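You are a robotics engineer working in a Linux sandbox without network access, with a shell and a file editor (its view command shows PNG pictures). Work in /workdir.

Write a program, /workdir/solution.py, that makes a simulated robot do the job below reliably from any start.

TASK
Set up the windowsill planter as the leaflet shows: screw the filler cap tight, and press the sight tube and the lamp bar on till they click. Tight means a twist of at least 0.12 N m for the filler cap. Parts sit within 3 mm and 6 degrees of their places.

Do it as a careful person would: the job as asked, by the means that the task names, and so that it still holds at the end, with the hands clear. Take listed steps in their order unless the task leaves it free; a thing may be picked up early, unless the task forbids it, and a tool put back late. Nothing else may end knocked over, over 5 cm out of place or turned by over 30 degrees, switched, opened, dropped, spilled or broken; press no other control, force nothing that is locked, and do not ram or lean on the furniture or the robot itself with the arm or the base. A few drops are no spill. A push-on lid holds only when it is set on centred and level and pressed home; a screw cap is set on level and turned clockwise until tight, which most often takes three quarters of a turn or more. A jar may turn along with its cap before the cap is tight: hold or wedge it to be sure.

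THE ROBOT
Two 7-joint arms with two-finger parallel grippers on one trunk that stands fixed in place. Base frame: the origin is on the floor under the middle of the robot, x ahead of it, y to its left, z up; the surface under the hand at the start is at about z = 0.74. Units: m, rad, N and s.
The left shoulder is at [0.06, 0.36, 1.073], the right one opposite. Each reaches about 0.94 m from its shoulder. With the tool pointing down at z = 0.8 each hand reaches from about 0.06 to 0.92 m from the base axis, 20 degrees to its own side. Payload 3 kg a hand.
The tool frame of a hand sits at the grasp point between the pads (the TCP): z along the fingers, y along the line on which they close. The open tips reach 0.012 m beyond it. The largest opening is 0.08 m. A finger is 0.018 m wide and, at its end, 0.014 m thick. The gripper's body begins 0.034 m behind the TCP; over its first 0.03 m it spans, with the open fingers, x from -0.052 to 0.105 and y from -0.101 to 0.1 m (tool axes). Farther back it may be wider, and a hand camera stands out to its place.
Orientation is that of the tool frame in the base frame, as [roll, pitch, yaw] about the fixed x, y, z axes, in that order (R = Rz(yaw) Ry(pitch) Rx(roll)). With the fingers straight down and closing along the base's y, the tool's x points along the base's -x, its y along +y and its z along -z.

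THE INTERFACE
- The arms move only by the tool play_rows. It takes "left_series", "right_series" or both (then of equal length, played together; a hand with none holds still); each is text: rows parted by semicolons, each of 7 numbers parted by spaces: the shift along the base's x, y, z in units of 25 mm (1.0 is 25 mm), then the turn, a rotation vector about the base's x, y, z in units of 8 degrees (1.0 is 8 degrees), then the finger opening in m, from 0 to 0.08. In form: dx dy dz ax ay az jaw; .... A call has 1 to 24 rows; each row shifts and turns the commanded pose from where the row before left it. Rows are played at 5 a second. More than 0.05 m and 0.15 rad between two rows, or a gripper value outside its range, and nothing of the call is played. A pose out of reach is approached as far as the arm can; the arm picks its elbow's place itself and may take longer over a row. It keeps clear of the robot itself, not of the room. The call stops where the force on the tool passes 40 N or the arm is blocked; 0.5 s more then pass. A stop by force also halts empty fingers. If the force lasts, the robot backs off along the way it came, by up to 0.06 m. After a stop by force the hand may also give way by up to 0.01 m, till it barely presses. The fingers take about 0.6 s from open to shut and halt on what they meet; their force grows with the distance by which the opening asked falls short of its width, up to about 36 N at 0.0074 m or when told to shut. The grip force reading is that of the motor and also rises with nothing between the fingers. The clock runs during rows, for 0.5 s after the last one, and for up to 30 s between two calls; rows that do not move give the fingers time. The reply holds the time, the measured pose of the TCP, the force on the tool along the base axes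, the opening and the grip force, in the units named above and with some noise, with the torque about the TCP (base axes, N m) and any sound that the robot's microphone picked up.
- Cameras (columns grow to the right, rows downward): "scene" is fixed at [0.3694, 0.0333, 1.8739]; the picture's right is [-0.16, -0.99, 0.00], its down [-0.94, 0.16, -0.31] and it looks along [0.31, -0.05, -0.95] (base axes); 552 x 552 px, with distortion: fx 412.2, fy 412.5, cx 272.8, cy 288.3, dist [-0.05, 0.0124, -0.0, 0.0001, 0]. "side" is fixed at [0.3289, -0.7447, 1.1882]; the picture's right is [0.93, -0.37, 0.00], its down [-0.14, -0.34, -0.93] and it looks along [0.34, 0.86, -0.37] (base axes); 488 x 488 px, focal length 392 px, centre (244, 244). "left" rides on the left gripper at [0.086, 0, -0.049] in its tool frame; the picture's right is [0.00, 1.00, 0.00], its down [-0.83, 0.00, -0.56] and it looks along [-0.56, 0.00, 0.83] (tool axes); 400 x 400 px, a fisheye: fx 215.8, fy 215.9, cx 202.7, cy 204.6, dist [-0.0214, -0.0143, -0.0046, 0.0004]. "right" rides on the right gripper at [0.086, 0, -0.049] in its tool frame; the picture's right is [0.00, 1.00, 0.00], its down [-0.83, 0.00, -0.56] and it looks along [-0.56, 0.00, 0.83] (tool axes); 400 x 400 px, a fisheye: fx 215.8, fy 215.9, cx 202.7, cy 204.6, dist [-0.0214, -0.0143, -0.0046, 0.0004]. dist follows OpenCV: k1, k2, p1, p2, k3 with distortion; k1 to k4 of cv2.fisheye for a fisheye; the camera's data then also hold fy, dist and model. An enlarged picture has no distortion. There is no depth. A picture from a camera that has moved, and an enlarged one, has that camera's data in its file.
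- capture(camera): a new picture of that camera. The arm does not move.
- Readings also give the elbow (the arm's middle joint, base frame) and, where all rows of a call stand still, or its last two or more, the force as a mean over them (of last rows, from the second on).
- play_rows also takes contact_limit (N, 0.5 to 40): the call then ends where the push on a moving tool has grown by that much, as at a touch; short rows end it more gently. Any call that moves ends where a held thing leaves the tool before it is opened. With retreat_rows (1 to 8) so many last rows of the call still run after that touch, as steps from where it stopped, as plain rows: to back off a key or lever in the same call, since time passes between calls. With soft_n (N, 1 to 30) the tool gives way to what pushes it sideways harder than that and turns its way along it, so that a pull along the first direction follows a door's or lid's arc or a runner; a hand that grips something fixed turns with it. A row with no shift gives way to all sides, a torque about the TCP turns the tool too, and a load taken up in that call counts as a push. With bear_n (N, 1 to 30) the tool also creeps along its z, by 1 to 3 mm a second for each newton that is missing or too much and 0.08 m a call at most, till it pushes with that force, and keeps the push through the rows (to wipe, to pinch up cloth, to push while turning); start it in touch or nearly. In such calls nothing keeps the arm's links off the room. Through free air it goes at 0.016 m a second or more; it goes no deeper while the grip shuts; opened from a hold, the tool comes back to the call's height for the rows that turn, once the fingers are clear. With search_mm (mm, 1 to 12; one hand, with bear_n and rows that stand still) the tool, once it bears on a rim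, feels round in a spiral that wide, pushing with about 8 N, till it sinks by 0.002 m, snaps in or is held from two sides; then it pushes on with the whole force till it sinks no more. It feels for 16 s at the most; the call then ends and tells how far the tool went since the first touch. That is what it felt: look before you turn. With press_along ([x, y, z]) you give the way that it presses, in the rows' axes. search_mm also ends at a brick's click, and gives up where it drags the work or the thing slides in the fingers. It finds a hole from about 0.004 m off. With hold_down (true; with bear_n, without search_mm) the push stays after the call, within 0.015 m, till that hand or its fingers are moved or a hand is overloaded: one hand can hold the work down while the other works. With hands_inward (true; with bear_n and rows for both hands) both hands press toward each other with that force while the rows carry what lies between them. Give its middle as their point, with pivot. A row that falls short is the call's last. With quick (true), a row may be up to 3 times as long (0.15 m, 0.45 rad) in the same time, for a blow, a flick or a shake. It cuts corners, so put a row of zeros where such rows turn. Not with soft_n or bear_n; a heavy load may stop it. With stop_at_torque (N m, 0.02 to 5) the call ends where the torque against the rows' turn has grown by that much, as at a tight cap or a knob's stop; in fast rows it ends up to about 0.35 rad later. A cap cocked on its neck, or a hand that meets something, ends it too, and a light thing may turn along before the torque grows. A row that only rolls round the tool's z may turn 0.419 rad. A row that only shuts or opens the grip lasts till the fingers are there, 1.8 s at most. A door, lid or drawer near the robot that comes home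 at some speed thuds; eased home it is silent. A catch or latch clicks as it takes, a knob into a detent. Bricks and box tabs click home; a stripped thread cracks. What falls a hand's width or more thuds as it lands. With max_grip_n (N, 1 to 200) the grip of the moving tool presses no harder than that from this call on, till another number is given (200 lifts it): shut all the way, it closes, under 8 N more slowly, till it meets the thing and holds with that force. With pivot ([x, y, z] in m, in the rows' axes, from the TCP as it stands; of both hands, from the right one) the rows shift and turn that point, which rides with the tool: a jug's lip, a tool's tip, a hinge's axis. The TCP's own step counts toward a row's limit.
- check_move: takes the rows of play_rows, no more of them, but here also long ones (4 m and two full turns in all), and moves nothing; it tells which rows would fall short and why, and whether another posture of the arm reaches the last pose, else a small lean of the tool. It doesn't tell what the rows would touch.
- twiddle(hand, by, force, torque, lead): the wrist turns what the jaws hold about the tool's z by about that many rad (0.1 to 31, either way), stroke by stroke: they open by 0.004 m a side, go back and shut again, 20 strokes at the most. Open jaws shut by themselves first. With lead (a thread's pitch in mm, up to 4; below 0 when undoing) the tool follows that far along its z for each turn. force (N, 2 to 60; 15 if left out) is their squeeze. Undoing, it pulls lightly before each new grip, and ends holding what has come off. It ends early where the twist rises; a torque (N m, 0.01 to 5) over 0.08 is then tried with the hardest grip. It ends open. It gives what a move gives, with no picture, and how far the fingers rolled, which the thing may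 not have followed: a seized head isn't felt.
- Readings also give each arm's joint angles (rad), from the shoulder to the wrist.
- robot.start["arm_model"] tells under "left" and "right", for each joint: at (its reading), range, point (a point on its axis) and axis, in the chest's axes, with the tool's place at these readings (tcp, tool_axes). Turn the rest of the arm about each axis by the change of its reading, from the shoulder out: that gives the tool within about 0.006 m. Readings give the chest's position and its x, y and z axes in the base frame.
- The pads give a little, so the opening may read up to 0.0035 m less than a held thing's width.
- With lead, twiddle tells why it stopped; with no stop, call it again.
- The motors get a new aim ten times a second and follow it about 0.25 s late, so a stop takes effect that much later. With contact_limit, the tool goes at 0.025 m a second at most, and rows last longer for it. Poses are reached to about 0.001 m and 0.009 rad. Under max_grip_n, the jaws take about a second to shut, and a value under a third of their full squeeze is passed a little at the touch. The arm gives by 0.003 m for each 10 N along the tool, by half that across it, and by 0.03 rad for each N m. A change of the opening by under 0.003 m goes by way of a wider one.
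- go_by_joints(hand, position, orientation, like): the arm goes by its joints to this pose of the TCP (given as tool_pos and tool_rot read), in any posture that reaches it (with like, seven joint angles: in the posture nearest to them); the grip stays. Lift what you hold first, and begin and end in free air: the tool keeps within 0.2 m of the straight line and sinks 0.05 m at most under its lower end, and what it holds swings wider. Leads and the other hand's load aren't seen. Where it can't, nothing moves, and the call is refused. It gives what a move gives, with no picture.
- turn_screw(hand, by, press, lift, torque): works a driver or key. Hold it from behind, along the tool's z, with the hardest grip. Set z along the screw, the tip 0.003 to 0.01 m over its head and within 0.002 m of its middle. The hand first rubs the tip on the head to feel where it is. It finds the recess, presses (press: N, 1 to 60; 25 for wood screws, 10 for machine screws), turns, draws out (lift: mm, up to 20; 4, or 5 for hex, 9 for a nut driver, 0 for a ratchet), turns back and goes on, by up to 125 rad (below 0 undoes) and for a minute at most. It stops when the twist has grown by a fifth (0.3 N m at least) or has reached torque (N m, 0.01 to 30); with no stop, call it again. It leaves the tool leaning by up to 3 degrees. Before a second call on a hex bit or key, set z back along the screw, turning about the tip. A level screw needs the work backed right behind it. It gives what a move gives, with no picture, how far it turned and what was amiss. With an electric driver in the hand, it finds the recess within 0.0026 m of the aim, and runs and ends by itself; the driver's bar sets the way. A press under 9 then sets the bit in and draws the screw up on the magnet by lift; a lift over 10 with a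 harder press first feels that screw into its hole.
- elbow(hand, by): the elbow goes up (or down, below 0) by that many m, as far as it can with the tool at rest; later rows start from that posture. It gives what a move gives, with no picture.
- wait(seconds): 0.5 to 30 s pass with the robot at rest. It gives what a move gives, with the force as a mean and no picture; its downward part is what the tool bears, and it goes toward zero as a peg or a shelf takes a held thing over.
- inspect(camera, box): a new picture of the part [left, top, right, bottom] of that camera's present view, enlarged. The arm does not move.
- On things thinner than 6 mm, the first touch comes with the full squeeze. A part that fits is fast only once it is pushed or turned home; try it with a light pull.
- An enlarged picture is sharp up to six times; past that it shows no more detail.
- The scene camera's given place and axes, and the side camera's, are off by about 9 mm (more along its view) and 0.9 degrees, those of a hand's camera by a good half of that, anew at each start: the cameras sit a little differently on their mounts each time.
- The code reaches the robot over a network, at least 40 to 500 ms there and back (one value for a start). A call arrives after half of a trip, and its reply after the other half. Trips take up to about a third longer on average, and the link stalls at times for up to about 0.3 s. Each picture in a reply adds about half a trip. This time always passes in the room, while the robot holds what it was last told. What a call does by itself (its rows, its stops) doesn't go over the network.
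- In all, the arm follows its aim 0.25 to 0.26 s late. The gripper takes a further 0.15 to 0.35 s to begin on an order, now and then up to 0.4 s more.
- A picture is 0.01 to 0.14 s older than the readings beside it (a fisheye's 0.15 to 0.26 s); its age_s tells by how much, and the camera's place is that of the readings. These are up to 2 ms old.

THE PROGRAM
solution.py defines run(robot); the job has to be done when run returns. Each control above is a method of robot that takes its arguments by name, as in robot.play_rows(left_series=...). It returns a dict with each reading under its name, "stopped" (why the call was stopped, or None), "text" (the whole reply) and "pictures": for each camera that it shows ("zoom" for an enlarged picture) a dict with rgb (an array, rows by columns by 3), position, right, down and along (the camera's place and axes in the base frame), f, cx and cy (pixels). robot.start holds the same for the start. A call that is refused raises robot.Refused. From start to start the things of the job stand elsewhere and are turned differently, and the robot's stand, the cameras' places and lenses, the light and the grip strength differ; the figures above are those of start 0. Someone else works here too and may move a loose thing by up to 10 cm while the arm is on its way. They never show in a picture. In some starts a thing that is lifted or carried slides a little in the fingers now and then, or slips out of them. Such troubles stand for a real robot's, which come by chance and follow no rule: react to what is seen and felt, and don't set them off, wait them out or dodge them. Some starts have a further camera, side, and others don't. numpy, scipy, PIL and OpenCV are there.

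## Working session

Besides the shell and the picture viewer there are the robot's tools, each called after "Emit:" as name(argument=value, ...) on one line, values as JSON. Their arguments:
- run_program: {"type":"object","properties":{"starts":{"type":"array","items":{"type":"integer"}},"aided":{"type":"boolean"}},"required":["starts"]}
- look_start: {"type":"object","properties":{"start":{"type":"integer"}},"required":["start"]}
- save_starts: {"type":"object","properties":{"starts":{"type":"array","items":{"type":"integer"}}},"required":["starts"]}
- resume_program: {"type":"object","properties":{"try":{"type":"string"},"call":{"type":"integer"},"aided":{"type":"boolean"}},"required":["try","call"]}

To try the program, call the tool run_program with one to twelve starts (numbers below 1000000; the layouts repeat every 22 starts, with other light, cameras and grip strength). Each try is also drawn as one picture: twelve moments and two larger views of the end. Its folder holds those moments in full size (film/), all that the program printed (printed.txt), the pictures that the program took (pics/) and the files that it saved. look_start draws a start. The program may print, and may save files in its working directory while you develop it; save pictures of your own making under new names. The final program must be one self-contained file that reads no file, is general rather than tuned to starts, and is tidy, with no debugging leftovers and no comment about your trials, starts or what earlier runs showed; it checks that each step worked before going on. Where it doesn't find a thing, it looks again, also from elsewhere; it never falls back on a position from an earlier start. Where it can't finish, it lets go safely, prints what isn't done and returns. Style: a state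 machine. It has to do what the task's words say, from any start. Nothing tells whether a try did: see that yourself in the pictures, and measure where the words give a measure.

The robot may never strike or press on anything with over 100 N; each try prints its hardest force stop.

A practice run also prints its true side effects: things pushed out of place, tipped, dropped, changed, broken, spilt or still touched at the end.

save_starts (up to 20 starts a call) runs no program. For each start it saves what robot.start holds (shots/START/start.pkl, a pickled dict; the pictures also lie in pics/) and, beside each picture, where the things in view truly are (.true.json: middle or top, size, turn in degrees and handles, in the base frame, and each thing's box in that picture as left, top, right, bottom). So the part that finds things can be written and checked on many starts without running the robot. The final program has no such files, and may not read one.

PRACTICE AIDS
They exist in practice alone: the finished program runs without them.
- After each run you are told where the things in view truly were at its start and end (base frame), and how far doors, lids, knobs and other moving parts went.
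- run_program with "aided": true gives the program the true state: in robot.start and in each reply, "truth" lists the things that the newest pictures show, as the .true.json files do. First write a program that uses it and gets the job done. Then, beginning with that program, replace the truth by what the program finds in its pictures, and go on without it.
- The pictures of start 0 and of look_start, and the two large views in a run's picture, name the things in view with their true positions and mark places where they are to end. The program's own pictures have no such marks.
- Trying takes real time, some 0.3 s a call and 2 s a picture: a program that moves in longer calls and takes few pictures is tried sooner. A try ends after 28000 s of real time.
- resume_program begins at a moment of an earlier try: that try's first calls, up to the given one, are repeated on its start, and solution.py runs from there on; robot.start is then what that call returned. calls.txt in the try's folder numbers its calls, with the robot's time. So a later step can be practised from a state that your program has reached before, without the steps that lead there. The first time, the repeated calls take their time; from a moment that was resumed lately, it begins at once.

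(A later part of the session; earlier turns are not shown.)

```bash
cd /workdir; cat dev/f_job.py
```

```text
# ---------------------------------------------------------------- what stands where

DECK_HEIGHT = 0.055
DECKED = SHAPES["tank"] + [solid.altered(lift=DECK_HEIGHT) for solid in SHAPES["deck"]]
SEEN = 0.6


def fit_mount(views, frame):
    """Finds how a hand camera sits on its mount from its views of the empty tank. Gives that and the tank's frame."""
    inside = views[0].project(frame.out(SKIN["tank"] * (0.7, 0.5, 1)))
    white = np.median(sample(views[0].smooth, inside[None])[0], axis=0)
    hues, mount = [view.without(white) for view in views], np.zeros(6)
    ways = freedoms(frame, x=0.02, y=0.02, yaw=0.05)
    for slack in (0.03, 0.006, 0.003):
        fits = [(view, *locate([view], [TUB], frame, freedoms(frame, None, 0.01, 0.01, 0.01, 0.02, 0.02, 0.05),
                               freedoms(frame, x=slack, y=slack, z=slack / 2, yaw=2 * slack))) for view in hues]
        fits = [(view, first) for view, first, support in fits if support > SEEN + 0.1]
        if len(fits) < 4:
            raise Trouble("the pictures of the tank do not agree")
        clear, firsts = zip(*fits)
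        frame, _ = refine(clear, [TUB], frame, ways, firsts, mount)
        for view in views + hues:
            view.camera = view.given.nudged(mount)

    def socket_seen(guess):
        return sum(match(view.behind([Thing("tub", guess)]), [POST_SOCKET], guess, freedoms(guess, x=0.001, y=0.001))[1]
                   for view in views)

    frame, _ = refine(views + hues, SHAPES["tank"], max(frame, frame @ HALF_TURN, key=socket_seen), ways, None, mount)
    return mount, frame


class Bench:
    """The things on the table: the tank, the parts mounted on it, the loose parts and the rest."""

    def __init__(self):
        self.tank, self.mounted, self.loose, self.fixed, self.refuted = None, [], [], [], []
        self.overhead, self.drift = None, np.zeros(3)

    @property
    def planter(self):
        return [self.tank] + self.mounted if self.tank else []

    @property
    def things(self):
        return self.fixed + self.loose + self.planter

    def others(self, thing):
        return [other for other in self.things if other is not thing]

    def on_tank(self, kind):
        return next((part for part in self.mounted if part.kind == kind), None)

    def survey(self, robot, wanted):
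        """Finds everything afresh with the scene camera."""
        def view_of(picture):
            return View({**picture, "position": picture["position"] + self.drift})

        views = [view_of(robot.capture(camera="scene")["pictures"]["scene"])]
        for x, y in itertools.product((0.47, 0.87), (-0.36, 0.08, 0.52)):
            box = views[0].box(patch_of_table(x, y, 0.22), 0)
            views.append(view_of(robot.inspect(camera="scene", box=box)["pictures"]["zoom"]))
        self.overhead = Overhead(views, wood_colour(views[1:4]), (0.24, -0.62), (1.15, 0.78))
        self.find_tank(self.overhead)
        found = recognise(self.overhead, wanted + Counter(SCENERY), self.planter, self.refuted)
        self.loose = [thing for thing in found if thing.kind in PARTS]
        self.fixed = [thing for thing in found if thing.kind in SCENERY]
        back = max((thing.frame.p[0] + 0.19 for thing in found if thing.kind == "leaflet"), default=1.02)
        self.fixed.append(Thing("wall", upright(back, 0, TABLE, -np.pi / 2)))

    def correct(self, shift):
        """Takes it that the scene camera has seen everything off by a shift."""
        self.drift = self.drift + shift
        self.overhead.camera = self.overhead.camera.moved(shift)
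        for thing in self.loose + self.fixed:
            thing.frame = thing.frame.moved(shift)

    def move_tank(self, frame):
        for part in self.mounted:
            part.frame = frame @ self.tank.frame.inverse() @ part.frame
        self.tank.frame = frame

    def find_tank(self, overhead):
        kind, height = ("deck", DECK_HEIGHT) if self.on_tank("deck") else ("tank", 0)
        found = overhead.search(kind, [rest.raised(height) for rest in standing(kind)])
        if not found or found[0][0] < 0.7:
            raise Trouble("the tank is not to be seen")
        frame = found[0][1]
        self.tank = self.tank or Thing("tank", frame)
        before = self.tank.frame.yaw
        self.move_tank(upright(*frame.p[:2], TABLE, before + wrap(frame.yaw - before, np.pi)))

    def measure_tank(self, views, slack, pivot=None, swivel=0.0):
        """Fits the planter near where it was, if the views show enough of it; it may have swivelled about a pivot."""
        solids = DECKED if self.on_tank("deck") else SHAPES["tank"]
        views = [view.behind(part for part in self.mounted + self.loose if part is not self.on_tank("deck"))
                 for view in views]
        frame = self.tank.frame
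        if len(outline(views[0], solids, frame)[0]) < 25:
            return
        frame, support = locate(views, solids, frame, freedoms(frame, x=0.01, y=0.01, z=0.0015, yaw=0.05),
                                freedoms(frame, pivot, x=slack, y=slack, yaw=4 * slack + swivel))
        if support < SEEN - 0.15:
            raise Trouble("the tank is not where it was")
        self.move_tank(upright(*frame.p[:2], TABLE, frame.yaw))

    def screened(self, view, thing):
        """A view of a thing, of which its neighbours may hide a part."""
        return view.behind(other for other in self.loose + self.planter
                           if other is not thing and other.near(thing.frame.p, 0.12))

    def measure(self, views, thing, slack):
        """Fits a standing thing near where it is thought to be. Gives its frame and the fit's support."""
        frame, swivel = thing.frame, 0.12 * bool(HANDLING[thing.kind].spins)
        return locate([self.screened(view, thing) for view in views], SHAPES[thing.kind], frame,
                      freedoms(frame, x=0.01, y=0.01, z=0.002, yaw=swivel), freedoms(frame, x=slack, y=slack, yaw=swivel))

    def confirm(self, views, part, slack):
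        """Measures a part that has to be there."""
        frame, support = self.measure(views, part, slack)
        if support < SEEN:
            self.refuted.append(Thing(part.kind, part.frame))
            raise Trouble(f"the {part.kind} is not where it was")
        part.frame = frame

    def refresh(self, view, part):
        """Corrects the places of a part and of those neighbours that a view shows in full."""
        for thing in self.loose:
            if (thing is not part and norm(thing.frame.p - part.frame.p) < 0.2
                    and self.screened(view, thing).visible(thing.skin).mean() > 0.9):
                frame, support = self.measure([view], thing, 0.015)
                if support > SEEN + 0.1:
                    thing.frame = frame
        self.confirm([view], part, 0.02)


# ---------------------------------------------------------------- the job

def seat_at(spot, height):
    return Frame(vec(*spot, height) / 1000)


# The leaflet's order: each part with its seat in the tank's frame.
STEPS = [Thing("float", seat_at(WELL, 5)), Thing("deck", seat_at((0, 0), 55)),
         Thing("cap", seat_at(NECK, 72.7)), Thing("tube", seat_at(WELL, 65)),
         *[Thing(kind, seat_at(HOLES[hole], height))
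           for kind, height in (("pot", 33), ("seedling", 36), ("dome", 65)) for hole in (1, 0, 2)],
         Thing("post", seat_at(SOCKET, 5)), Thing("bar", seat_at((0, 28.8), 195))]
CAP_HOME, CAP_PITCH, CAP_TORQUE, CAP_STROKE = seat_at(NECK, 65), 0.0025, 0.19, 2.6

# Looks at the tank for calibration: its point in the picture's middle, heading, lean and distance.
SIGHTS = [((0, 0), 0, 0, 0.35), ((0, 0.13), 0.3, 0, 0.3), ((0, 0.05), 1.5, 0, 0.2), ((-0.12, 0), 0, -0.2, 0.36),
          ((0, -0.1), -0.3, 0, 0.22), ((0, -0.05), -1.5, 0, 0.33), ((0, 0), -2.9, 0.1, 0.27)]
# The middles of the squares in which the hand cameras search the table.
TOUR = [(0.5, 0.55), (0.8, 0.55), (0.8, 0.25), (0.5, 0.25), (0.5, -0.05), (0.8, -0.05), (0.8, -0.35), (0.5, -0.35)]
# Sideways offsets, in mm, at which a part that does not go in is tried again.
RETRIES = [(0, 0), (0, 0), (1.3, 0), (-1.3, 0), (0, 1.3), (0, -1.3), (1.7, 1.7), (-1.7, -1.7), (1.7, -1.7), (-1.7, 1.7)]
DEPTH_TOLERANCE = 0.0035
MOST_SETBACKS, MOST_STATES = 14, 400


class Job:
    """The state machine. Each state is a method that gives the next one."""

    def __init__(self, robot):
        self.robot, self.bench = robot, Bench()
        self.arms = [Arm(robot, name) for name in HANDS]
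        self.steps = list(STEPS)
        self.plan = self.held = self.seat = self.target = self.sight = None
        self.attempt = self.setbacks = 0
        self.dragged = self.cap_tight = False
        self.troubles = (Trouble, robot.Refused, ValueError, IndexError, cv2.error)

    def run(self):
        state = self.survey
        for _ in range(MOST_STATES):
            try:
                state = state()
            except self.troubles as trouble:
                self.note(trouble)
                state = self.recover
            if state is None or self.setbacks > MOST_SETBACKS:
                break
        self.finish()

    # ------------------------------------------------------------ helpers

    def note(self, setback):
        print("Setback:", setback)
        self.setbacks += 1

    @property
    def arm(self):
        """The arm at work."""
        return self.arms[0]

    @property
    def how(self):
        return HANDLING[self.plan.part.kind]

    @property
    def carried(self):
        """The held part in the base frame."""
        return Thing(self.held.kind, self.arm.pose.frame @ self.held.frame)

    @property
    def needed(self):
        return Counter(step.kind for step in self.steps)

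    def holding_at(self, frame):
        """The pose that brings the held part to a frame."""
        return Pose.of(frame @ self.held.frame.inverse(), self.plan.place.heading)

    def hovering_over(self, frame):
        return self.holding_at(frame).raised(self.how.entry / 1000 + HOVER)

    def use(self, arm):
        if arm is not self.arm:
            self.park(self.arm)
            self.arms.reverse()

    def use_nearer(self, point):
        self.use(min(self.arms, key=lambda arm: norm(arm.shoulder - point)))

    def way_to(self, arm, goal):
        opening = self.how.width if self.held else 1000 * arm.jaw
        return Space(self.bench.things).route(arm, arm.aim, goal, opening, self.held)

    def park(self, arm):
        if norm(arm.aim.p - arm.home.p) > 0.02:
            arm.move(*self.way_to(arm, arm.home) or (arm.aim.level(arm.home.p[2]), arm.home))

    def travel(self, goal):
        way = self.way_to(self.arm, goal)
        if not way:
            raise Trouble("there is no free way for the hand")
        self.arm.move(way[0], way[0], way[1], way[1], goal, speed=0.14 if self.held else 0.2, rest=2)
        self.feel_held()

    def feel_grip(self, kind):
        """Makes sure that the fingers have shut on the right width."""
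        if abs(1000 * self.arm.width - HANDLING[kind].width + 1) > 3:
            raise Trouble(f"the {kind} is not between the pads")

    def feel_held(self):
        if self.held and self.arm.width < 0.005:
            raise Trouble(f"the {self.held.kind} has left the fingers")

    def go_to_see(self, thing, heading):
        """Takes the hand camera to where it sees a thing well, at about that heading if it can."""
        arm, space, points = self.arm, Space(self.bench.things), thing.skin
        middle, distance, options = points.mean(0), 0.17 + 0.4 * np.ptp(SKIN[thing.kind], axis=0).max(), []
        bearing = arm.bearing(middle)
        for way, lean in itertools.product((heading, bearing, bearing + 1.5, bearing - 1.5), (0.1, 0.45)):
            pose = space.vantage(arm, middle, way, lean, distance)
            if pose:
                share = self.bench.screened(arm.imagine(pose), thing).visible(points).mean()
                options.append((share - 0.03 * len(options), pose))
                if share > 0.7:
                    break
        if not options:
            raise Trouble(f"there is no place to see the {thing.kind} from")
        self.travel(max(options, key=lambda option: option[0])[1])

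    # ------------------------------------------------------------ finding things

    def survey(self):
        """Takes the arms out of the scene camera's way and finds everything."""
        for arm in self.arms:
            self.park(arm)
        self.bench.survey(self.robot, self.needed)
        return self.calibrate

    def calibrate(self):
        """Finds how a hand's camera sits on its mount, from several pictures of the tank."""
        waiting = [arm for arm in self.arms if arm.wood is None]
        if not waiting:
            return self.search
        self.use(waiting[0])
        arm, bench, views = self.arm, self.bench, []
        before = bench.tank.frame.p
        for (ahead, aside), heading, lean, distance in SIGHTS:
            point = bench.tank.frame.p + (ahead, arm.side * aside, 0.03)
            pose = Space(bench.things).vantage(arm, point, arm.bearing(point) + arm.side * heading, lean, distance)
            if pose:
                self.travel(pose)
                views.append(arm.look())
                if len(views) == 1:
                    bench.find_tank(Overhead(views, wood_colour(views), before - 0.27, before + 0.27))
        arm.mount, bench.tank.frame = fit_mount(views, bench.tank.frame)
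        arm.wood = wood_colour(views)
        if len(waiting) == 2:
            bench.correct(bench.tank.frame.p - before)
        return self.calibrate

    def search(self):
        """Goes over the table with the hand cameras for parts that the scene camera has not found."""
        bench = self.bench
        for x, y in TOUR:
            missing, middle = self.needed - Counter(part.kind for part in bench.loose), vec(x, y, TABLE)
            if not missing:
                break
            self.use_nearer(middle)
            arm = self.arm
            pose = Space(bench.things).vantage(arm, middle, arm.bearing(middle), -0.1, 0.38)
            if not pose:
                continue
            self.travel(pose)
            views = [arm.look()] + [arm.look(patch_of_table(x + ahead, y + aside, 0.1))
                                    for ahead, aside in itertools.product((-0.09, 0.09), repeat=2)]
            for part in recognise(Overhead(views, arm.wood, middle - 0.21, middle + 0.21), missing, bench.things):
                part.frame, support = bench.measure([arm.look(part.skin)], part, 0.008)
                if support > SEEN + 0.15:
                    bench.loose.append(part)
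        return self.scout

    def scout(self):
        """Makes sure where the lamp post stands, since it is tall enough to be in an arm's way."""
        for post in [part for part in self.bench.loose if part.kind == "post"]:
            self.use_nearer(post.frame.p)
            self.go_to_see(post, self.arm.bearing(post.frame.p))
            self.bench.refresh(self.arm.look(), post)
        return self.choose

    def choose(self):
        """Plans the next move for the leaflet's next step."""
        bench = self.bench
        if bench.on_tank("cap") and not self.cap_tight:
            return self.tighten
        if not self.steps:
            return None
        step = self.steps[0]
        parts = [part for part in bench.loose if part.kind == step.kind]
        if not parts:
            raise Trouble(f"no {step.kind} is to be seen")
        goal = bench.tank.frame @ step.frame
        self.plan = plan_step(self.arms, parts, goal, bench.things, bench.loose, bench.overhead)
        if not self.plan and bench.on_tank("deck") and not self.dragged:
            self.plan = plan_drag(self.arms, parts[0], goal, bench.things, bench.planter)
        if not self.plan:
            raise Trouble(f"no hand can get at the {step.kind}")
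        self.use(self.plan.arm)
        return self.approach

    def approach(self):
        """Looks at the part from near by, and plans again with what is seen."""
        plan, part = self.plan, self.plan.part
        self.arm.jaw = (self.how.width + JAW_PLAYS[0]) / 1000
        self.go_to_see(part, plan.pick.heading)
        self.sight = self.arm.look()
        self.bench.refresh(self.sight, part)
        fresh = plan_move([self.arm], part, plan.goal, self.bench.others(part))
        if not fresh:
            self.note(f"there is less room round the {part.kind} than there seemed to be")
            return self.choose
        self.plan = replace(fresh, purpose=plan.purpose)
        return self.pick

    # ------------------------------------------------------------ moving a part

    def pick(self):
        """Measures the part from right over it, grips it and lifts it."""
        plan, part, arm = self.plan, self.plan.part, self.arm
        arm.jaw = plan.opening / 1000
        self.travel(plan.pick.raised(LIFT))
        self.bench.confirm([arm.look(part.skin), self.sight], part, 0.005)
        plan.pick = Pose.of(part.frame @ plan.load.frame.inverse(), plan.pick.heading)
        arm.settle(plan.pick.raised(LIFT - 0.004))
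        arm.move(plan.pick.raised(0.004), speed=0.025, contact_limit=5)
        arm.settle(plan.pick)
        arm.set_jaw(0)
        self.feel_grip(part.kind)
        if plan.purpose == "drag":
            return self.drag
        self.bench.loose.remove(part)
        self.held = Thing(part.kind, arm.pose.frame.inverse() @ part.frame)
        arm.move(arm.aim.raised(LIFT), speed=0.06)
        self.feel_held()
        self.seat, self.attempt = self.bench.tank.frame.inverse() @ plan.goal, 0
        return self.align if plan.purpose == "seat" else self.set_aside

    def peek(self, hover):
        """A pose near the hover pose from which the camera sees past the held part."""
        space = Space(self.bench.things)
        poses = [hover.moved(self.bench.tank.frame.R @ offset / 1000) for offset in self.how.peeks]
        return next((pose for pose in poses if space.free(self.arm, [pose], 0.012, self.how.width, self.held)), hover)

    def see_held(self, view):
        """Measures how the part sits in the fingers, between which it may have slid or swung."""
        tool, fits = self.arm.pose.frame, []
        for swing in (0, -0.11, 0.11, -0.22, 0.22):
            guess = tool @ Frame(np.zeros(3), turn((0, swing, 0))) @ self.held.frame
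            frame, support = locate([view], SHAPES[self.held.kind], guess,
                                    freedoms(guess, tool, 0.002, 0.0005, 0.002, 0.02, 0.04, 0.01),
                                    freedoms(guess, tool, x=0.005, z=0.007, pitch=0.06))
            fits.append((support - 0.6 * abs(swing), frame))
            if support > 0.9:
                break
        support, frame = max(fits, key=lambda fit: fit[0])
        if support < SEEN:
            raise Trouble(f"the {self.held.kind} is not seen in the fingers")
        self.held.frame = tool.inverse() @ frame

    def see_seat(self, views, slack):
        """Measures what the held part goes on: the post for the bar, else the planter. Gives the seat's frame."""
        bench = self.bench
        if self.held.kind != "bar":
            bench.measure_tank(views, slack)
            return bench.tank.frame @ self.seat
        post = bench.on_tank("post")
        frame, support = locate([bench.screened(views[0], post)], SHAPES["post"], post.frame,
                                freedoms(post.frame, None, 0.003, 0.003, 0, 0.015, 0.015),
                                freedoms(post.frame, x=0.008, y=0.008))
        if support < SEEN:
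            raise Trouble("the post is not seen in its socket")
        return frame @ post.frame.inverse() @ bench.tank.frame @ self.seat

    def align(self):
        """Measures the held part and its seat, from over that."""
        arm = self.arm
        self.travel(self.peek(self.hovering_over(self.bench.tank.frame @ self.seat)))
        wide = arm.look().behind([self.carried])
        target = self.see_seat([wide], 0.015)
        self.travel(self.hovering_over(target))
        close = arm.look(np.vstack([self.carried.skin, Thing(self.held.kind, target).skin]))
        self.see_held(close)
        self.target = self.see_seat([wide, close.behind([self.carried])], 0.002)
        return self.lower

    def sink(self, target):
        """Lowers the held part till it meets something; gives how far it stays over the target."""
        arm, goal = self.arm, self.holding_at(target)
        arm.settle(goal.raised(self.how.entry / 1000 + 0.003), self.held.frame.p, 0.0008)
        for _ in range(4):
            before = arm.pose.p[2]
            arm.go(arm.aim.level(goal.p[2] - 0.003), speed=0.012, contact_limit=self.how.push)
            short = self.carried.frame.p[2] - target.p[2]
            if short < DEPTH_TOLERANCE / 2 or before - arm.pose.p[2] < 0.0007:
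                break
        self.feel_held()
        return short

    def lower(self):
        """Seats the part, and presses it till it clicks if it is one that does."""
        arm = self.arm
        arm.heard = ""
        short = self.sink(self.target.moved(vec(*RETRIES[self.attempt], 0) / 1000))
        if self.how.click and short < 2 * DEPTH_TOLERANCE:
            arm.bear(self.how.click)
        seated = "snap" in arm.heard if self.how.click else short < DEPTH_TOLERANCE
        if seated:
            return self.release
        self.attempt += 1
        arm.move(arm.aim.level(self.hovering_over(self.target).p[2]), speed=0.04)
        if self.attempt == len(RETRIES):
            raise Trouble(f"the {self.held.kind} does not go in")
        return self.align

    def let_go(self):
        if self.arm.force[2] > 3:
            self.arm.bear(1.5)
        self.arm.set_jaw(self.plan.opening / 1000)
        self.held = None
        self.arm.move(self.arm.aim.raised(LIFT), speed=0.06, rest=2)

    def set_aside(self):
        """Stands the held part on the table for later."""
        plan = self.plan
        self.travel(self.hovering_over(plan.goal))
        self.see_held(self.arm.look(self.carried.skin))
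        if self.sink(plan.goal) > DEPTH_TOLERANCE:
            raise Trouble(f"something lies where the {plan.part.kind} was to wait")
        self.bench.loose.append(Thing(plan.part.kind, plan.goal))
        self.let_go()
        return self.choose

    def drag(self):
        """Slides the planter by the deck's fin."""
        arm, bench = self.arm, self.bench
        shift = (self.plan.goal.p - self.plan.part.frame.p) * (1, 1, 0)
        self.dragged = True
        arm.move(arm.aim.moved(shift), speed=0.015, rest=1, contact_limit=10)
        bench.move_tank(bench.tank.frame.moved(shift))
        self.let_go()
        bench.measure_tank([arm.look()], 0.01)
        return self.choose

    def release(self):
        self.bench.mounted.append(Thing(self.steps.pop(0).kind, self.target))
        self.let_go()
        return self.check

    def see_seated(self, part):
        """Whether the hand camera shows a mounted part at its seat."""
        shown, target = HANDLING[part.kind].shown / 1000, part.frame
        solids = [solid.altered(shown) for solid in SHAPES[part.kind] if solid.high > shown]
        points = np.vstack([solid.points for solid in solids])
        frame, support = locate([self.arm.look(target.out(points))], solids, target,
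                                freedoms(target, None, 0.002, 0.002, 0.002, 0.02, 0.02, 0.01),
                                freedoms(target, x=0.004, y=0.004))
        return support > 0.3 and norm((frame.out(points) - target.out(points)).mean(0)) < 0.004

    def see_planter(self, pivot=None, swivel=0.0):
        bench = self.bench
        self.go_to_see(bench.on_tank("deck") or bench.tank, self.arm.bearing(bench.tank.frame.p))
        bench.measure_tank([self.arm.look()], 0.01, pivot, swivel)

    def check(self):
        """Looks whether the part stayed in its seat; measures the planter now if the next part would hide it."""
        part = self.bench.mounted[-1]
        seated = self.see_seated(part)
        if not seated or any(step.kind in ("deck", "bar") for step in self.steps[:1]):
            self.see_planter()
        if not (seated or self.see_seated(part)):
            self.bench.mounted.pop()
            self.steps.insert(0, Thing(part.kind, self.seat))
            raise Trouble(f"the {part.kind} is not seen in its seat")
        return self.choose

    # ------------------------------------------------------------ the cap

    def cap_grip(self, heading):
        return Pose.at((self.bench.tank.frame @ CAP_HOME).p + 0.0183 * UP, heading)

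    def stroke_of(self, arm):
        """The longest run of headings, clockwise, through which an arm can turn the cap."""
        space = Space(self.bench.others(self.bench.on_tank("cap")))
        headings = arm.bearing(self.cap_grip(0).p) + np.arange(3.6, -3.7, -0.1)
        runs = itertools.groupby(headings, lambda heading: space.free(arm, [self.cap_grip(heading)], 0.004, 44))
        return max((list(run) for free, run in runs if free), key=len, default=[])[1:-1]

    def snug(self):
        """Turns the cap on by small steps under a firm push; whether the twist rose to that of a tight one."""
        arm, twists = self.arm, []
        arm.bear(16)
        for _ in range(30):
            arm.move(Pose.at(arm.aim.p, arm.aim.heading - 0.012))
            twists.append(arm.moment[2])
            if sum(twists[-4:]) > 4 * CAP_TORQUE:
                return True
            if len(twists) > 7 and np.mean(twists[-4:]) < CAP_TORQUE / 4:
                break
        return False

    def turn_cap(self, first, last):
        """One stroke, pressing down so that the tank does not turn along; whether the cap got tight."""
        arm = self.arm
        arm.move(self.cap_grip(first))
        arm.settle(self.cap_grip(first), tolerance=0.001)
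        arm.set_jaw(0)
        self.feel_grip("cap")
        arm.bear(8)
        end = Pose.at(arm.aim.p - CAP_PITCH * (first - last) / (2 * np.pi) * UP, last)
        tight = not arm.go(end, swing=0.55, stop_at_torque=0.11) and self.snug()
        arm.bear(1.5)
        arm.set_jaw(0.046)
        return tight

    def tighten(self):
        """Screws the cap down, stroke by stroke."""
        bench = self.bench
        stroke, arm = max(((self.stroke_of(arm), arm) for arm in self.arms), key=lambda option: len(option[0]))
        if len(stroke) < 5:
            raise Trouble("there is no room to turn the cap")
        self.use(arm)
        middle, half = (stroke[0] + stroke[-1]) / 2, min(stroke[0] - stroke[-1], CAP_STROKE) / 2
        arm.jaw = 0.046
        self.travel(self.cap_grip(middle + half).raised(LIFT))
        bench.measure_tank([arm.look()], 0.015)
        arm.settle(self.cap_grip(middle + half).raised(0.04))
        arm.move(self.cap_grip(middle + half), speed=0.025, contact_limit=5)
        tight = any(self.turn_cap(middle + half, middle - half) for _ in range(int(15 / half)))
        arm.move(arm.aim.raised(LIFT), speed=0.06, rest=2)
        cap = bench.on_tank("cap")
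        cap.frame = bench.tank.frame @ CAP_HOME
        self.cap_tight = tight and self.see_seated(cap)
        self.see_planter(cap.frame, 0.3)
        if not self.cap_tight:
            raise Trouble("the cap is not tight")
        return self.choose

    # ------------------------------------------------------------ when things go wrong

    def put_back(self):
        """Stands a held part where it came from, opens the fingers and draws them up."""
        arm = self.arm
        if self.held and arm.width > 0.005:
            back = Pose.of(self.plan.part.frame @ self.held.frame.inverse(), self.plan.pick.heading)
            high = max(arm.aim.p[2], back.p[2] + 0.22)
            way = self.way_to(arm, back.raised(LIFT)) or (arm.aim.level(high), back.level(high), back.raised(LIFT))
            arm.go(*way, speed=0.1, rest=2)
            arm.go(arm.aim.level(back.p[2] - 0.004), speed=0.02, contact_limit=3)
        self.held = None
        if arm.jaw == 0:
            arm.set_jaw(arm.width + JAW_PLAYS[1] / 1000)
        if arm.aim.p[2] < arm.home.p[2] - LIFT:
            arm.go(arm.aim.raised(LIFT), speed=0.06)

    def recover(self):
        """Frees the hand, so as to look at everything anew and try another way."""
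        self.arm.mishaps.append(self.arm.aim)
        self.put_back()
        return self.survey

    def finish(self):
        """Lets go, takes the hands clear and tells how far the job got."""
        with contextlib.suppress(*self.troubles):
            if self.arm.jaw == 0:
                self.put_back()
        for arm in self.arms:
            with contextlib.suppress(*self.troubles):
                self.park(arm)
        left = [f"seat the {step.kind}" for step in self.steps] + ["tighten the cap"] * (not self.cap_tight)
        print("Not done: " + ", ".join(left) if left else "The planter is set up.")


def run(robot):
    Job(robot).run()
```

```bash
cd /workdir; cat dev/a_head.py dev/b_shapes.py dev/b_view.py
```

```text
"""Sets up the windowsill planter in the order of its leaflet.

Every part goes through the same states: find it, plan a grasp, pick it up, look at it in the
fingers, carry it, seat it and check it. Things are found by colour and then measured by fitting
their outlines to the pictures of the hand cameras, which are first calibrated on the tank.
"""
import contextlib
import copy
import functools
import itertools
from collections import Counter
from dataclasses import dataclass, field, replace

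import cv2
import numpy as np

TABLE = 0.74
UP = np.array([0.0, 0.0, 1.0])
DOWN = np.diag([-1.0, 1.0, -1.0])
HANDS = ("left", "right")


class Trouble(Exception):
    """A step did not go as it should."""


# ---------------------------------------------------------------- geometry

def vec(*values):
    return np.array(values, float)


def unit(v):
    return v / (np.linalg.norm(v, axis=-1, keepdims=True) + 1e-12)


def norm(v):
    return float(np.linalg.norm(v))


def wrap(angle, period=2 * np.pi):
    return (angle + period / 2) % period - period / 2


def turn(rotvec):
    return cv2.Rodrigues(np.array(rotvec, float))[0]


def turn_of(rotation):
    """Rotation vector of a rotation by less than half a turn."""
    skew = vec(rotation[2, 1] - rotation[1, 2], rotation[0, 2] - rotation[2, 0],
               rotation[1, 0] - rotation[0, 1]) / 2
    return unit(skew) * np.arctan2(norm(skew), (np.trace(rotation) - 1) / 2)


def about_z(angle):
    return turn((0, 0, angle))


@dataclass
class Frame:
    """A rigid placement: origin p and axes R."""
    p: np.ndarray
    R: np.ndarray = field(default_factory=lambda: np.eye(3))

    def __matmul__(self, other):
        return Frame(self.p + self.R @ other.p, self.R @ other.R)

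    def out(self, points):
        return np.asarray(points) @ self.R.T + self.p

    def into(self, points):
        return (np.asarray(points) - self.p) @ self.R

    def inverse(self):
        return Frame(-self.R.T @ self.p, self.R.T)

    def moved(self, shift):
        return Frame(self.p + shift, self.R)

    def raised(self, height):
        return self.moved(height * UP)

    def nudged(self, step):
        """Shifted by step[:3] and turned by step[3:], both along its own axes."""
        return self @ Frame(step[:3], turn(step[3:]))

    @property
    def yaw(self):
        return float(np.arctan2(-self.R[0, 1], self.R[1, 1]))

    @property
    def tilt(self):
        return float(np.arccos(np.clip(self.R[2, 2], -1, 1)))


def freedoms(frame, pivot=None, x=0.0, y=0.0, z=0.0, roll=0.0, pitch=0.0, yaw=0.0):
    """Shifts along and turns about a pivot's axes (by default the base's), each as a nudge of a frame."""
    pivot = frame.inverse() @ (pivot or Frame(frame.p))
    shifts = [(*size * axis, 0, 0, 0) for size, axis in zip((x, y, z), pivot.R.T) if size]
    turns = [(*np.cross(pivot.p, size * axis), *size * axis) for size, axis in zip((roll, pitch, yaw), pivot.R.T) if size]
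    return np.array(shifts + turns)


def upright(x, y, z, yaw=0.0):
    return Frame(vec(x, y, z), about_z(yaw))


def tool_axes(yaw, lean=0.0):
    """Fingers down; a positive lean swings them toward the hand camera's side."""
    return about_z(yaw) @ turn((0, lean, 0)) @ DOWN



# ---------------------------------------------------------------- shapes (sizes given in mm)

class Solid:
    """A convex upright piece: a rounded oblong whose sides step in with the height.

    The profile lists (height, inset). A solid without a colour is only a line to be seen.
    """

    def __init__(self, colour, half, corner, profile, at=(0, 0)):
        self.colour = colour
        self.half, self.corner, self.at = vec(*half) / 1000, corner / 1000, vec(*at) / 1000
        self.profile = np.array(profile, float) / 1000
        self.low, self.high = self.profile[[0, -1], 0]
        self.points = np.vstack([self.loop(z, inset) for z, inset in self.profile])

    def loop(self, z, inset):
        angle = (np.arange(40) + 0.5) * np.pi / 20
        way = np.column_stack([np.cos(angle), np.sin(angle)])
        corner = max(self.corner - inset, 0)
        flat = self.at + np.sign(way) * (self.half - inset - corner) + corner * way
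        return np.column_stack([flat, np.full(len(flat), z)])

    def inset(self, z):
        return float(np.interp(z, *self.profile.T))

    def altered(self, floor=-1.0, lift=0.0):
        """The part of it that lies above a floor, lifted."""
        floor = max(floor, self.low)
        profile = np.array([(floor, self.inset(floor)), *self.profile[self.profile[:, 0] > floor]]) + (lift, 0)
        return Solid(self.colour, 1000 * self.half, 1000 * self.corner, 1000 * profile, 1000 * self.at)

    def skin(self):
        """Points spread over its sides and top."""
        gap = max(0.005, self.half.min() / 8)
        rings = [self.loop(z, self.inset(z)) for z in np.arange(self.high, self.low, -3 * gap)]
        rings += [self.loop(self.high, inset) for inset in np.arange(2 * gap, self.half.min(), 2 * gap)]
        points = []
        for ring in rings:
            ring = np.vstack([ring, ring[:1]])
            along = np.cumsum([0, *np.linalg.norm(np.diff(ring, axis=0), axis=1)])
            points += [np.column_stack([np.interp(np.arange(0, along[-1], gap), along, axis) for axis in ring.T])]
        return np.vstack(points)

    def distance(self, points):
        """From each point; zero within."""
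        x, y = (np.maximum(np.abs(points[:, i] - self.at[i]) - self.half[i] + self.corner, 0) for i in (0, 1))
        height = np.maximum(self.low - points[:, 2], points[:, 2] - self.high)
        return np.hypot(np.maximum(np.hypot(x, y) - self.corner, 0), np.maximum(height, 0))


def turned(colour, *profile, at=(0, 0)):
    """A round piece from its (height, radius) pairs."""
    widest = max(radius for _, radius in profile)
    return Solid(colour, (widest, widest), widest, [(z, widest - radius) for z, radius in profile], at)


def block(colour, half, low, high, at=(0, 0), corner=0.5):
    return Solid(colour, half, corner, [(low, 0), (high, 0)], at)


WELL, NECK, SOCKET, FIN, LAMP_BLOCK = (-124, -7.5), (124, -7.5), (0, 72), (0, 34), (0, 43.2)
HOLES = ((-70, -7.5), (0, -7.5), (70, -7.5))

TUB = Solid("white", (150, 58), 7, [(0, 2), (2, 0), (60, 0), (61, 0.7)])
POST_SOCKET = block("white", (11.3, 11.3), 0, 54, SOCKET)
LAMP_BAR = [block("white", (110, 17.8), 2, 10.2, (0, -36.4), corner=10.5),
            block("white", (9, 26), 1, 11.3, (0, 7)), block("white", (11, 11), 0.3, 17.5, LAMP_BLOCK)]
SHAPES = {
    "tub": [TUB],
    "tank": [TUB, POST_SOCKET, block(None, (147, 55), 61, 61, corner=4)],
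    "float": [turned("white", (0, 11.4), (2.4, 13.8), (20.6, 13.8), (21.6, 12.8)),
              turned("red", (22, 5.85), (78.2, 5.85), (79.8, 4.3))],
    "deck": [block("green", (149.8, 57.9), 7, 10.7, corner=8),
             block("green", (30, 6), 10.7, 24, FIN, corner=3),
             turned("green", (10.7, 12), (19, 12), at=WELL),
             turned("green", (10.7, 13), (21, 13), at=NECK),
             *[turned("hole", (z, 21.3), at=hole) for hole in HOLES for z in (6.7, 10.7)]],
    "cap": [turned("orange", (0, 17.4), (15, 17.4), (16, 16.4))],
    "tube": [turned("clear", (0, 15.1), (49, 15.1), (50, 14.3))],
    "pot": [turned("dark", (0, 16.8), (32.6, 20.6)), turned("dark", (32.6, 23.35), (41.2, 23.35), (42.5, 22))],
    "seedling": [turned("dark", (0, 12.2), (1, 13), (46.8, 15.5))],
    "dome": [turned("clear", (0, 27.55), (38, 27.55), (47, 25.3), (52.4, 16)),
             turned("leaf", (52.4, 7.35), (62.5, 7.35), (64.5, 5.4))],
    "post": [block("metal", (7.9, 7.9), 0, 190.5), block("dark", (4.8, 4.8), 190.5, 203)],
    "bar": [solid.altered(solid.high - 0.001) for solid in LAMP_BAR],   # its sides lie in the shade
    "leaflet": [block("white", (210, 44), -1, 0, (0, 44)), block(None, (300, 100), -1, -1, (0, 180))],
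    "yellow tray": [block("yellow", (168, 130), 0, 10, corner=12)],
    "blue tray": [block("blue", (168, 130), 0, 10, corner=12)],
}


def walls(length, width, height):
    return [block("wall", half, 0, height, (side * x, side * y)) for side in (-1, 1)
            for half, x, y in (((length, 1.5), 0, width - 1.5), ((1.5, width), length - 1.5, 0))]


# What the hand has to keep clear of, where that differs from what is seen.
BULK = {**{kind: [solid for solid in solids if solid.colour not in (None, "hole")] for kind, solids in SHAPES.items()},
        "tank": walls(150, 58, 61) + [POST_SOCKET],
        "bar": LAMP_BAR,
        "seedling": SHAPES["seedling"] + [turned("leaf", (47, 16), (68, 16))],
        "leaflet": [block("white", (210, 149), -120, 0, (0, 149))],
        "wall": [block("white", (700, 200), 0, 400, (0, 200))],
        "yellow tray": walls(168, 130, 11), "blue tray": walls(168, 130, 11)}
SKIN = {kind: np.vstack([solid.skin() for solid in solids]) for kind, solids in BULK.items()}

# The gripper's blocks stand in a frame whose z points back from the TCP, x away from the camera.
BACKWARD = Frame(np.zeros(3), DOWN)
HAND_BODY = [block("hand", (24, 102), 34, 112, corner=10), block("hand", (14, 17), 42, 82, (38, 0))]
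HAND_CAMERA = block("hand", (41, 21), 41, 95, (-64, 0))


@functools.cache
def finger_blocks(opening):
    """The fingers at an opening in mm."""
    return [solid for side in (-1, 1) for solid in (
        block("hand", (9, 7), -12.3, 9, (0, side * (opening / 2 + 7))),
        block("hand", (10.5, 10), 9, 34, (0, side * (opening / 2 + 17.5))))]


# ---------------------------------------------------------------- measuring by outlines

MOUNT_SPREAD = vec(0.005, 0.005, 0.007, 0.012, 0.012, 0.012)


class View:
    """A picture and the place of its camera, corrected by what is known of the mount."""

    def __init__(self, picture, mount=np.zeros(6)):
        self.rgb = np.asarray(picture["rgb"], np.float32)
        u, _, vt = np.linalg.svd(np.array([picture[key] for key in ("right", "down", "along")], float).T)
        self.given = Frame(vec(*picture["position"]), u @ vt)
        self.camera = self.given.nudged(mount)
        self.focal = vec(picture["f"], picture.get("fy", picture["f"]))
        self.centre = vec(picture["cx"], picture["cy"]) - 0.5
        self.size = vec(*self.rgb.shape[1::-1])
        self.fisheye = picture.get("model") == "fisheye"
        self.bend = vec(*picture.get("dist", np.zeros(5)))
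        self.smooth = cv2.GaussianBlur(self.rgb, (0, 0), 0.8)
        self.screens, self.fields = [], {}

    def project(self, points):
        local = self.camera.into(points)
        if self.fisheye:
            side = np.linalg.norm(local[..., :2], axis=-1, keepdims=True) + 1e-12
            angle = np.arctan2(side, local[..., 2:])
            spread = np.polyval([*self.bend[3::-1], 1], np.minimum(angle, 1.5) ** 2)
            flat = local[..., :2] / side * angle * spread
        else:
            flat = local[..., :2] / np.maximum(local[..., 2:], 1e-3)
            square = np.minimum(np.sum(flat ** 2, -1, keepdims=True), 2)
            flat = flat * np.polyval([*self.bend[[4, 1, 0]], 1], square)
        return flat * self.focal + self.centre

    def pixel(self, point):
        """The width of a pixel at a point."""
        return norm(point - self.camera.p) / self.focal[0]

    def shows(self, pixels):
        inside = np.all((pixels > 3) & (pixels < self.size - 4), axis=-1)
        if self.fisheye:
            inside &= np.linalg.norm(pixels - self.centre, axis=-1) < 1.035 * self.focal[0]
        return inside

    def visible(self, points, margin=0.0015):
        """Which points are in the picture and not hidden."""
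        seen = self.shows(self.project(points))
        for solid, frame in self.screens:
            seen[seen] = ~Shadow(solid, frame, self.camera).hides(points[seen], margin)
        return seen

    def box(self, points, margin):
        """A square within the picture that holds some points."""
        pixels = np.clip(self.project(points), 0, self.size - 1)
        side = min(np.ptp(pixels, axis=0).max() + 2 * margin, self.size.min() - 1)
        corner = np.clip((pixels.min(0) + pixels.max(0) - side) / 2, 0, self.size - 1 - side)
        return [int(value) for value in (*corner, *corner + int(side))]

    def behind(self, things):
        """The same view, of which some things may hide a part."""
        view = copy.copy(self)
        view.screens = self.screens + [(solid, thing.frame) for thing in things for solid in BULK[thing.kind]]
        return view

    def without(self, colour):
        """The same view with all shades of one colour made alike, so that shadows on it have no edges."""
        view, colour = copy.copy(self), unit(colour)
        view.rgb, view.smooth = (np.float32(3 * (image - (image @ colour)[..., None] * colour) + 60)
                                 for image in (self.rgb, self.smooth))
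        view.fields = {}
        return view

    def edge_field(self, blur):
        """Strength (0 to 1) and doubled direction of the edge at each pixel."""
        blur = 1.4 ** round(np.log(blur) / np.log(1.4))
        if blur not in self.fields:
            soft = cv2.GaussianBlur(self.rgb, (0, 0), blur)
            gx, gy = (cv2.Sobel(soft, -1, *order) * blur / 8 for order in ((1, 0), (0, 1)))
            total = np.sum(gx * gx + gy * gy, 2) + (0.02 * (soft.mean(2) + 30)) ** 2
            self.fields[blur] = np.dstack([np.sum(gx * gx - gy * gy, 2), 2 * np.sum(gx * gy, 2)]) / total[..., None]
        return self.fields[blur]


def sample(image, pixels):
    pixels = pixels.astype(np.float32)
    return cv2.remap(image, pixels[..., 0], pixels[..., 1], cv2.INTER_LINEAR, borderMode=cv2.BORDER_REPLICATE)


class Shadow:
    """The convex patch that a solid covers as seen from a camera."""

    def __init__(self, solid, frame, camera):
        self.solid, self.frame, self.eye = solid, frame, camera.p
        self.points = frame.out(solid.points)
        rays = unit(self.points - self.eye)
        ahead = unit(rays.mean(0))
        across = unit(np.cross(ahead, vec(0.6, 0.79, 0.1)))
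        flat = rays @ np.array([across, np.cross(ahead, across)]).T / np.maximum(rays @ ahead, 0.02)[:, None]
        self.rim = cv2.convexHull(flat.astype(np.float32), returnPoints=False)[:, 0]
        self.rays = rays[self.rim]
        walls = unit(np.cross(self.rays, np.roll(self.rays, -1, 0)))
        self.walls = walls * -np.sign(walls @ ahead)[:, None]

    def covers(self, points, margin):
        return np.max((points - self.eye) @ self.walls.T, axis=1) < margin

    def hides(self, points, margin):
        """Which points it covers and stands in front of."""
        hidden = self.covers(points, margin)
        if self.solid.colour != "hand" and hidden.any():
            here, beyond = (self.solid.distance(self.frame.into(points + step * unit(points - self.eye)))
                            for step in (0, 0.001))
            hidden &= beyond >= here
        return hidden

    def border(self, spacing):
        """Points along the rim, that angle apart, and the rim's direction at each."""
        steps = np.linalg.norm(np.roll(self.rays, -1, 0) - self.rays, axis=1)
        ends = np.cumsum(steps)
        along = np.arange(spacing / 2, ends[-1], spacing)
        index = np.searchsorted(ends, along)
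        start = self.points[self.rim]
        run = (np.roll(start, -1, 0) - start)[index]
        return start[index] + run * (1 - (ends[index] - along) / steps[index])[:, None], unit(run)


def outline(view, solids, frame):
    """The visible edges of a shape: points in its own frame, their pixels and their normals."""
    shadows = [Shadow(solid, frame, view.camera) for solid in solids]
    length = sum(np.linalg.norm(np.diff(shadow.rays, axis=0), axis=1).sum() for shadow in shadows)
    points, runs = [], []
    for solid, shadow in zip(solids, shadows):
        border, run = shadow.border(max(length / 260, 1.5 / view.focal[0]))
        keep = np.ones(len(border), bool)
        for other, patch in zip(solids, shadows):
            if other is solid or other.colour is None:
                continue
            if other.colour == "hole":
                if solid.colour == "hole" and norm(other.at - solid.at) < 0.001:
                    keep &= patch.covers(border, 0.0)
            elif other.colour == solid.colour or (other.high > solid.high + 0.0043 and other.colour != "clear"):
                keep &= ~patch.covers(border, 0.0005)
        if solid.colour is None:
            inward = -4 * view.pixel(frame.p)
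            keep &= np.any([patch.covers(border, inward) for patch in shadows], axis=0)
        points.append(border[keep])
        runs.append(run[keep])
    seen = view.visible(np.vstack(points))
    points, runs = np.vstack(points)[seen], np.vstack(runs)[seen]
    pixels = view.project(points)
    tangents = unit(view.project(points + 1e-4 * runs) - pixels)
    return frame.into(points), pixels, tangents[:, ::-1] * (1, -1)


def match(view, solids, frame, ranges):
    """Tries a shape at all nudges within ranges (6-vectors); gives the best frame and its edge score."""
    points, pixels, normals = outline(view, solids, frame)
    if len(points) < 12:
        return frame, 0.0
    slopes = [(view.project(frame.nudged(1e-3 * reach).out(points)) - pixels) / 1e-3 for reach in ranges]
    spans = [np.abs(slope).max() for slope in slopes]
    blur = max(1.0, (np.prod(spans) / 500) ** (1 / len(spans)), max(spans) / 25)
    steps = [np.linspace(-1, 1, 2 * int(np.ceil(span / blur)) + 1) for span in spans]
    shares = np.array(list(itertools.product(*steps)))
    tried = pixels + np.tensordot(shares, slopes, 1)
    doubled = np.column_stack([normals[:, 0] ** 2 - normals[:, 1] ** 2, 2 * normals.prod(1)])
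    scores = np.mean(np.sum(sample(view.edge_field(blur), tried) * doubled, 2), 1)
    best = np.argmax(scores - 0.02 * np.sum(shares ** 2, 1))
    return frame.nudged(shares[best] @ ranges), float(scores[best])


def edges_near(view, pixels, normals, reach):
    """The nearest clear edge along each normal: its pixel and a weight."""
    steps = np.arange(-reach - 1.5, reach + 1.51, 0.5)
    line = pixels[:, None] + steps[:, None] * normals[:, None]
    along = (normals[:, ::-1] * (1, -1))[:, None]
    colours = sum(sample(view.smooth, line + k * along) for k in (-2, -1, 0, 1, 2)) / 5
    slope = np.linalg.norm(colours[:, 2:] - colours[:, :-2], axis=2)
    before, here, after = slope[:, :-2], slope[:, 1:-1], slope[:, 2:]
    offsets = steps[2:-2]
    worth = (here >= before) * (here > after) * np.minimum(here, 20) * np.exp(-(offsets / reach) ** 2)
    pick = np.arange(len(pixels)), worth.argmax(1)
    between = 0.25 * (before - after) / np.minimum(before - 2 * here + after, -1e-6)
    strength = here[pick] / (0.012 * (colours.mean((1, 2)) + 30))
    weight = (worth[pick] > 0) * np.clip((strength - 1) / 2, 0, 1)
    return pixels + (offsets[pick[1]] + np.clip(between[pick], -0.5, 0.5))[:, None] * normals, weight


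def refine(views, solids, frame, ways, firsts=None, mount=None):
    """Fits a shape's outline to the edges in the views; ways are the nudges that it may well be off by.

    firsts are separate first guesses for the views. A mount, where given, is fitted too, in place.
    Gives the frame and the share of the outline that lies on an edge.
    """
    count = len(ways)
    state = np.concatenate([np.zeros(count), np.zeros(0) if mount is None else mount / MOUNT_SPREAD])
    support = 0.0

    def placed(values):
        if mount is not None:
            for view in views:
                view.camera = view.given.nudged(values[count:] * MOUNT_SPREAD)
        return frame.nudged(values[:count] @ ways)

    for number, reach in enumerate((0.003, 0.002, 0.0013, 0.001, 0.001)):
        now, seen = placed(state), []
        for index, view in enumerate(views):
            points, pixels, normals = outline(view, solids, firsts[index] if firsts and not number else now)
            if len(points) >= 8:
                size = view.pixel(now.out(points.mean(0)))
                span = max(reach / size, reach * 1500)
                found, weight = edges_near(view, pixels, normals, span)
                seen.append((view, points, found, normals / span, weight, np.full(len(points), span * size)))
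        if not seen:
            return frame, 0.0

        def misfit(values):
            at = placed(values)
            return np.concatenate([np.sum((view.project(at.out(points)) - found) * normals, 1)
                                   for view, points, found, normals, *_ in seen])

        weight, scale = (np.concatenate(column) for column in list(zip(*seen))[4:])
        error = misfit(state)
        slopes = np.column_stack([(misfit(state + 1e-3 * way) - error) / 1e-3 for way in np.eye(len(state))])
        trust = weight * 40 * len(seen) / len(weight) * (scale / 0.0004) ** 2
        step = np.zeros(len(state))
        for attempt in range(8):
            doubt = 1 if firsts and number + attempt == 0 else (1 + ((error + slopes @ step) / 0.45) ** 2) ** 2
            normal = slopes.T @ (slopes * (trust / doubt)[:, None]) + np.eye(len(state))
            step = -np.linalg.solve(normal, slopes.T @ (trust / doubt * error) + state)
        state += step
        support = float(np.mean(np.minimum(2 * weight, 1) * (np.abs(error + slopes @ step) < 0.6)))
    if mount is not None:
        mount[:] = state[count:] * MOUNT_SPREAD
    return placed(state), support


def locate(views, solids, frame, ways, slack):
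    """Refines a shape in all views, both as it stands and as the first view matches it within the slack nudges."""
    near, far = (refine(views, solids, guess, ways) for guess in (frame, match(views[0], solids, frame, slack)[0]))
    return far if far[1] > near[1] + 0.02 else near
```

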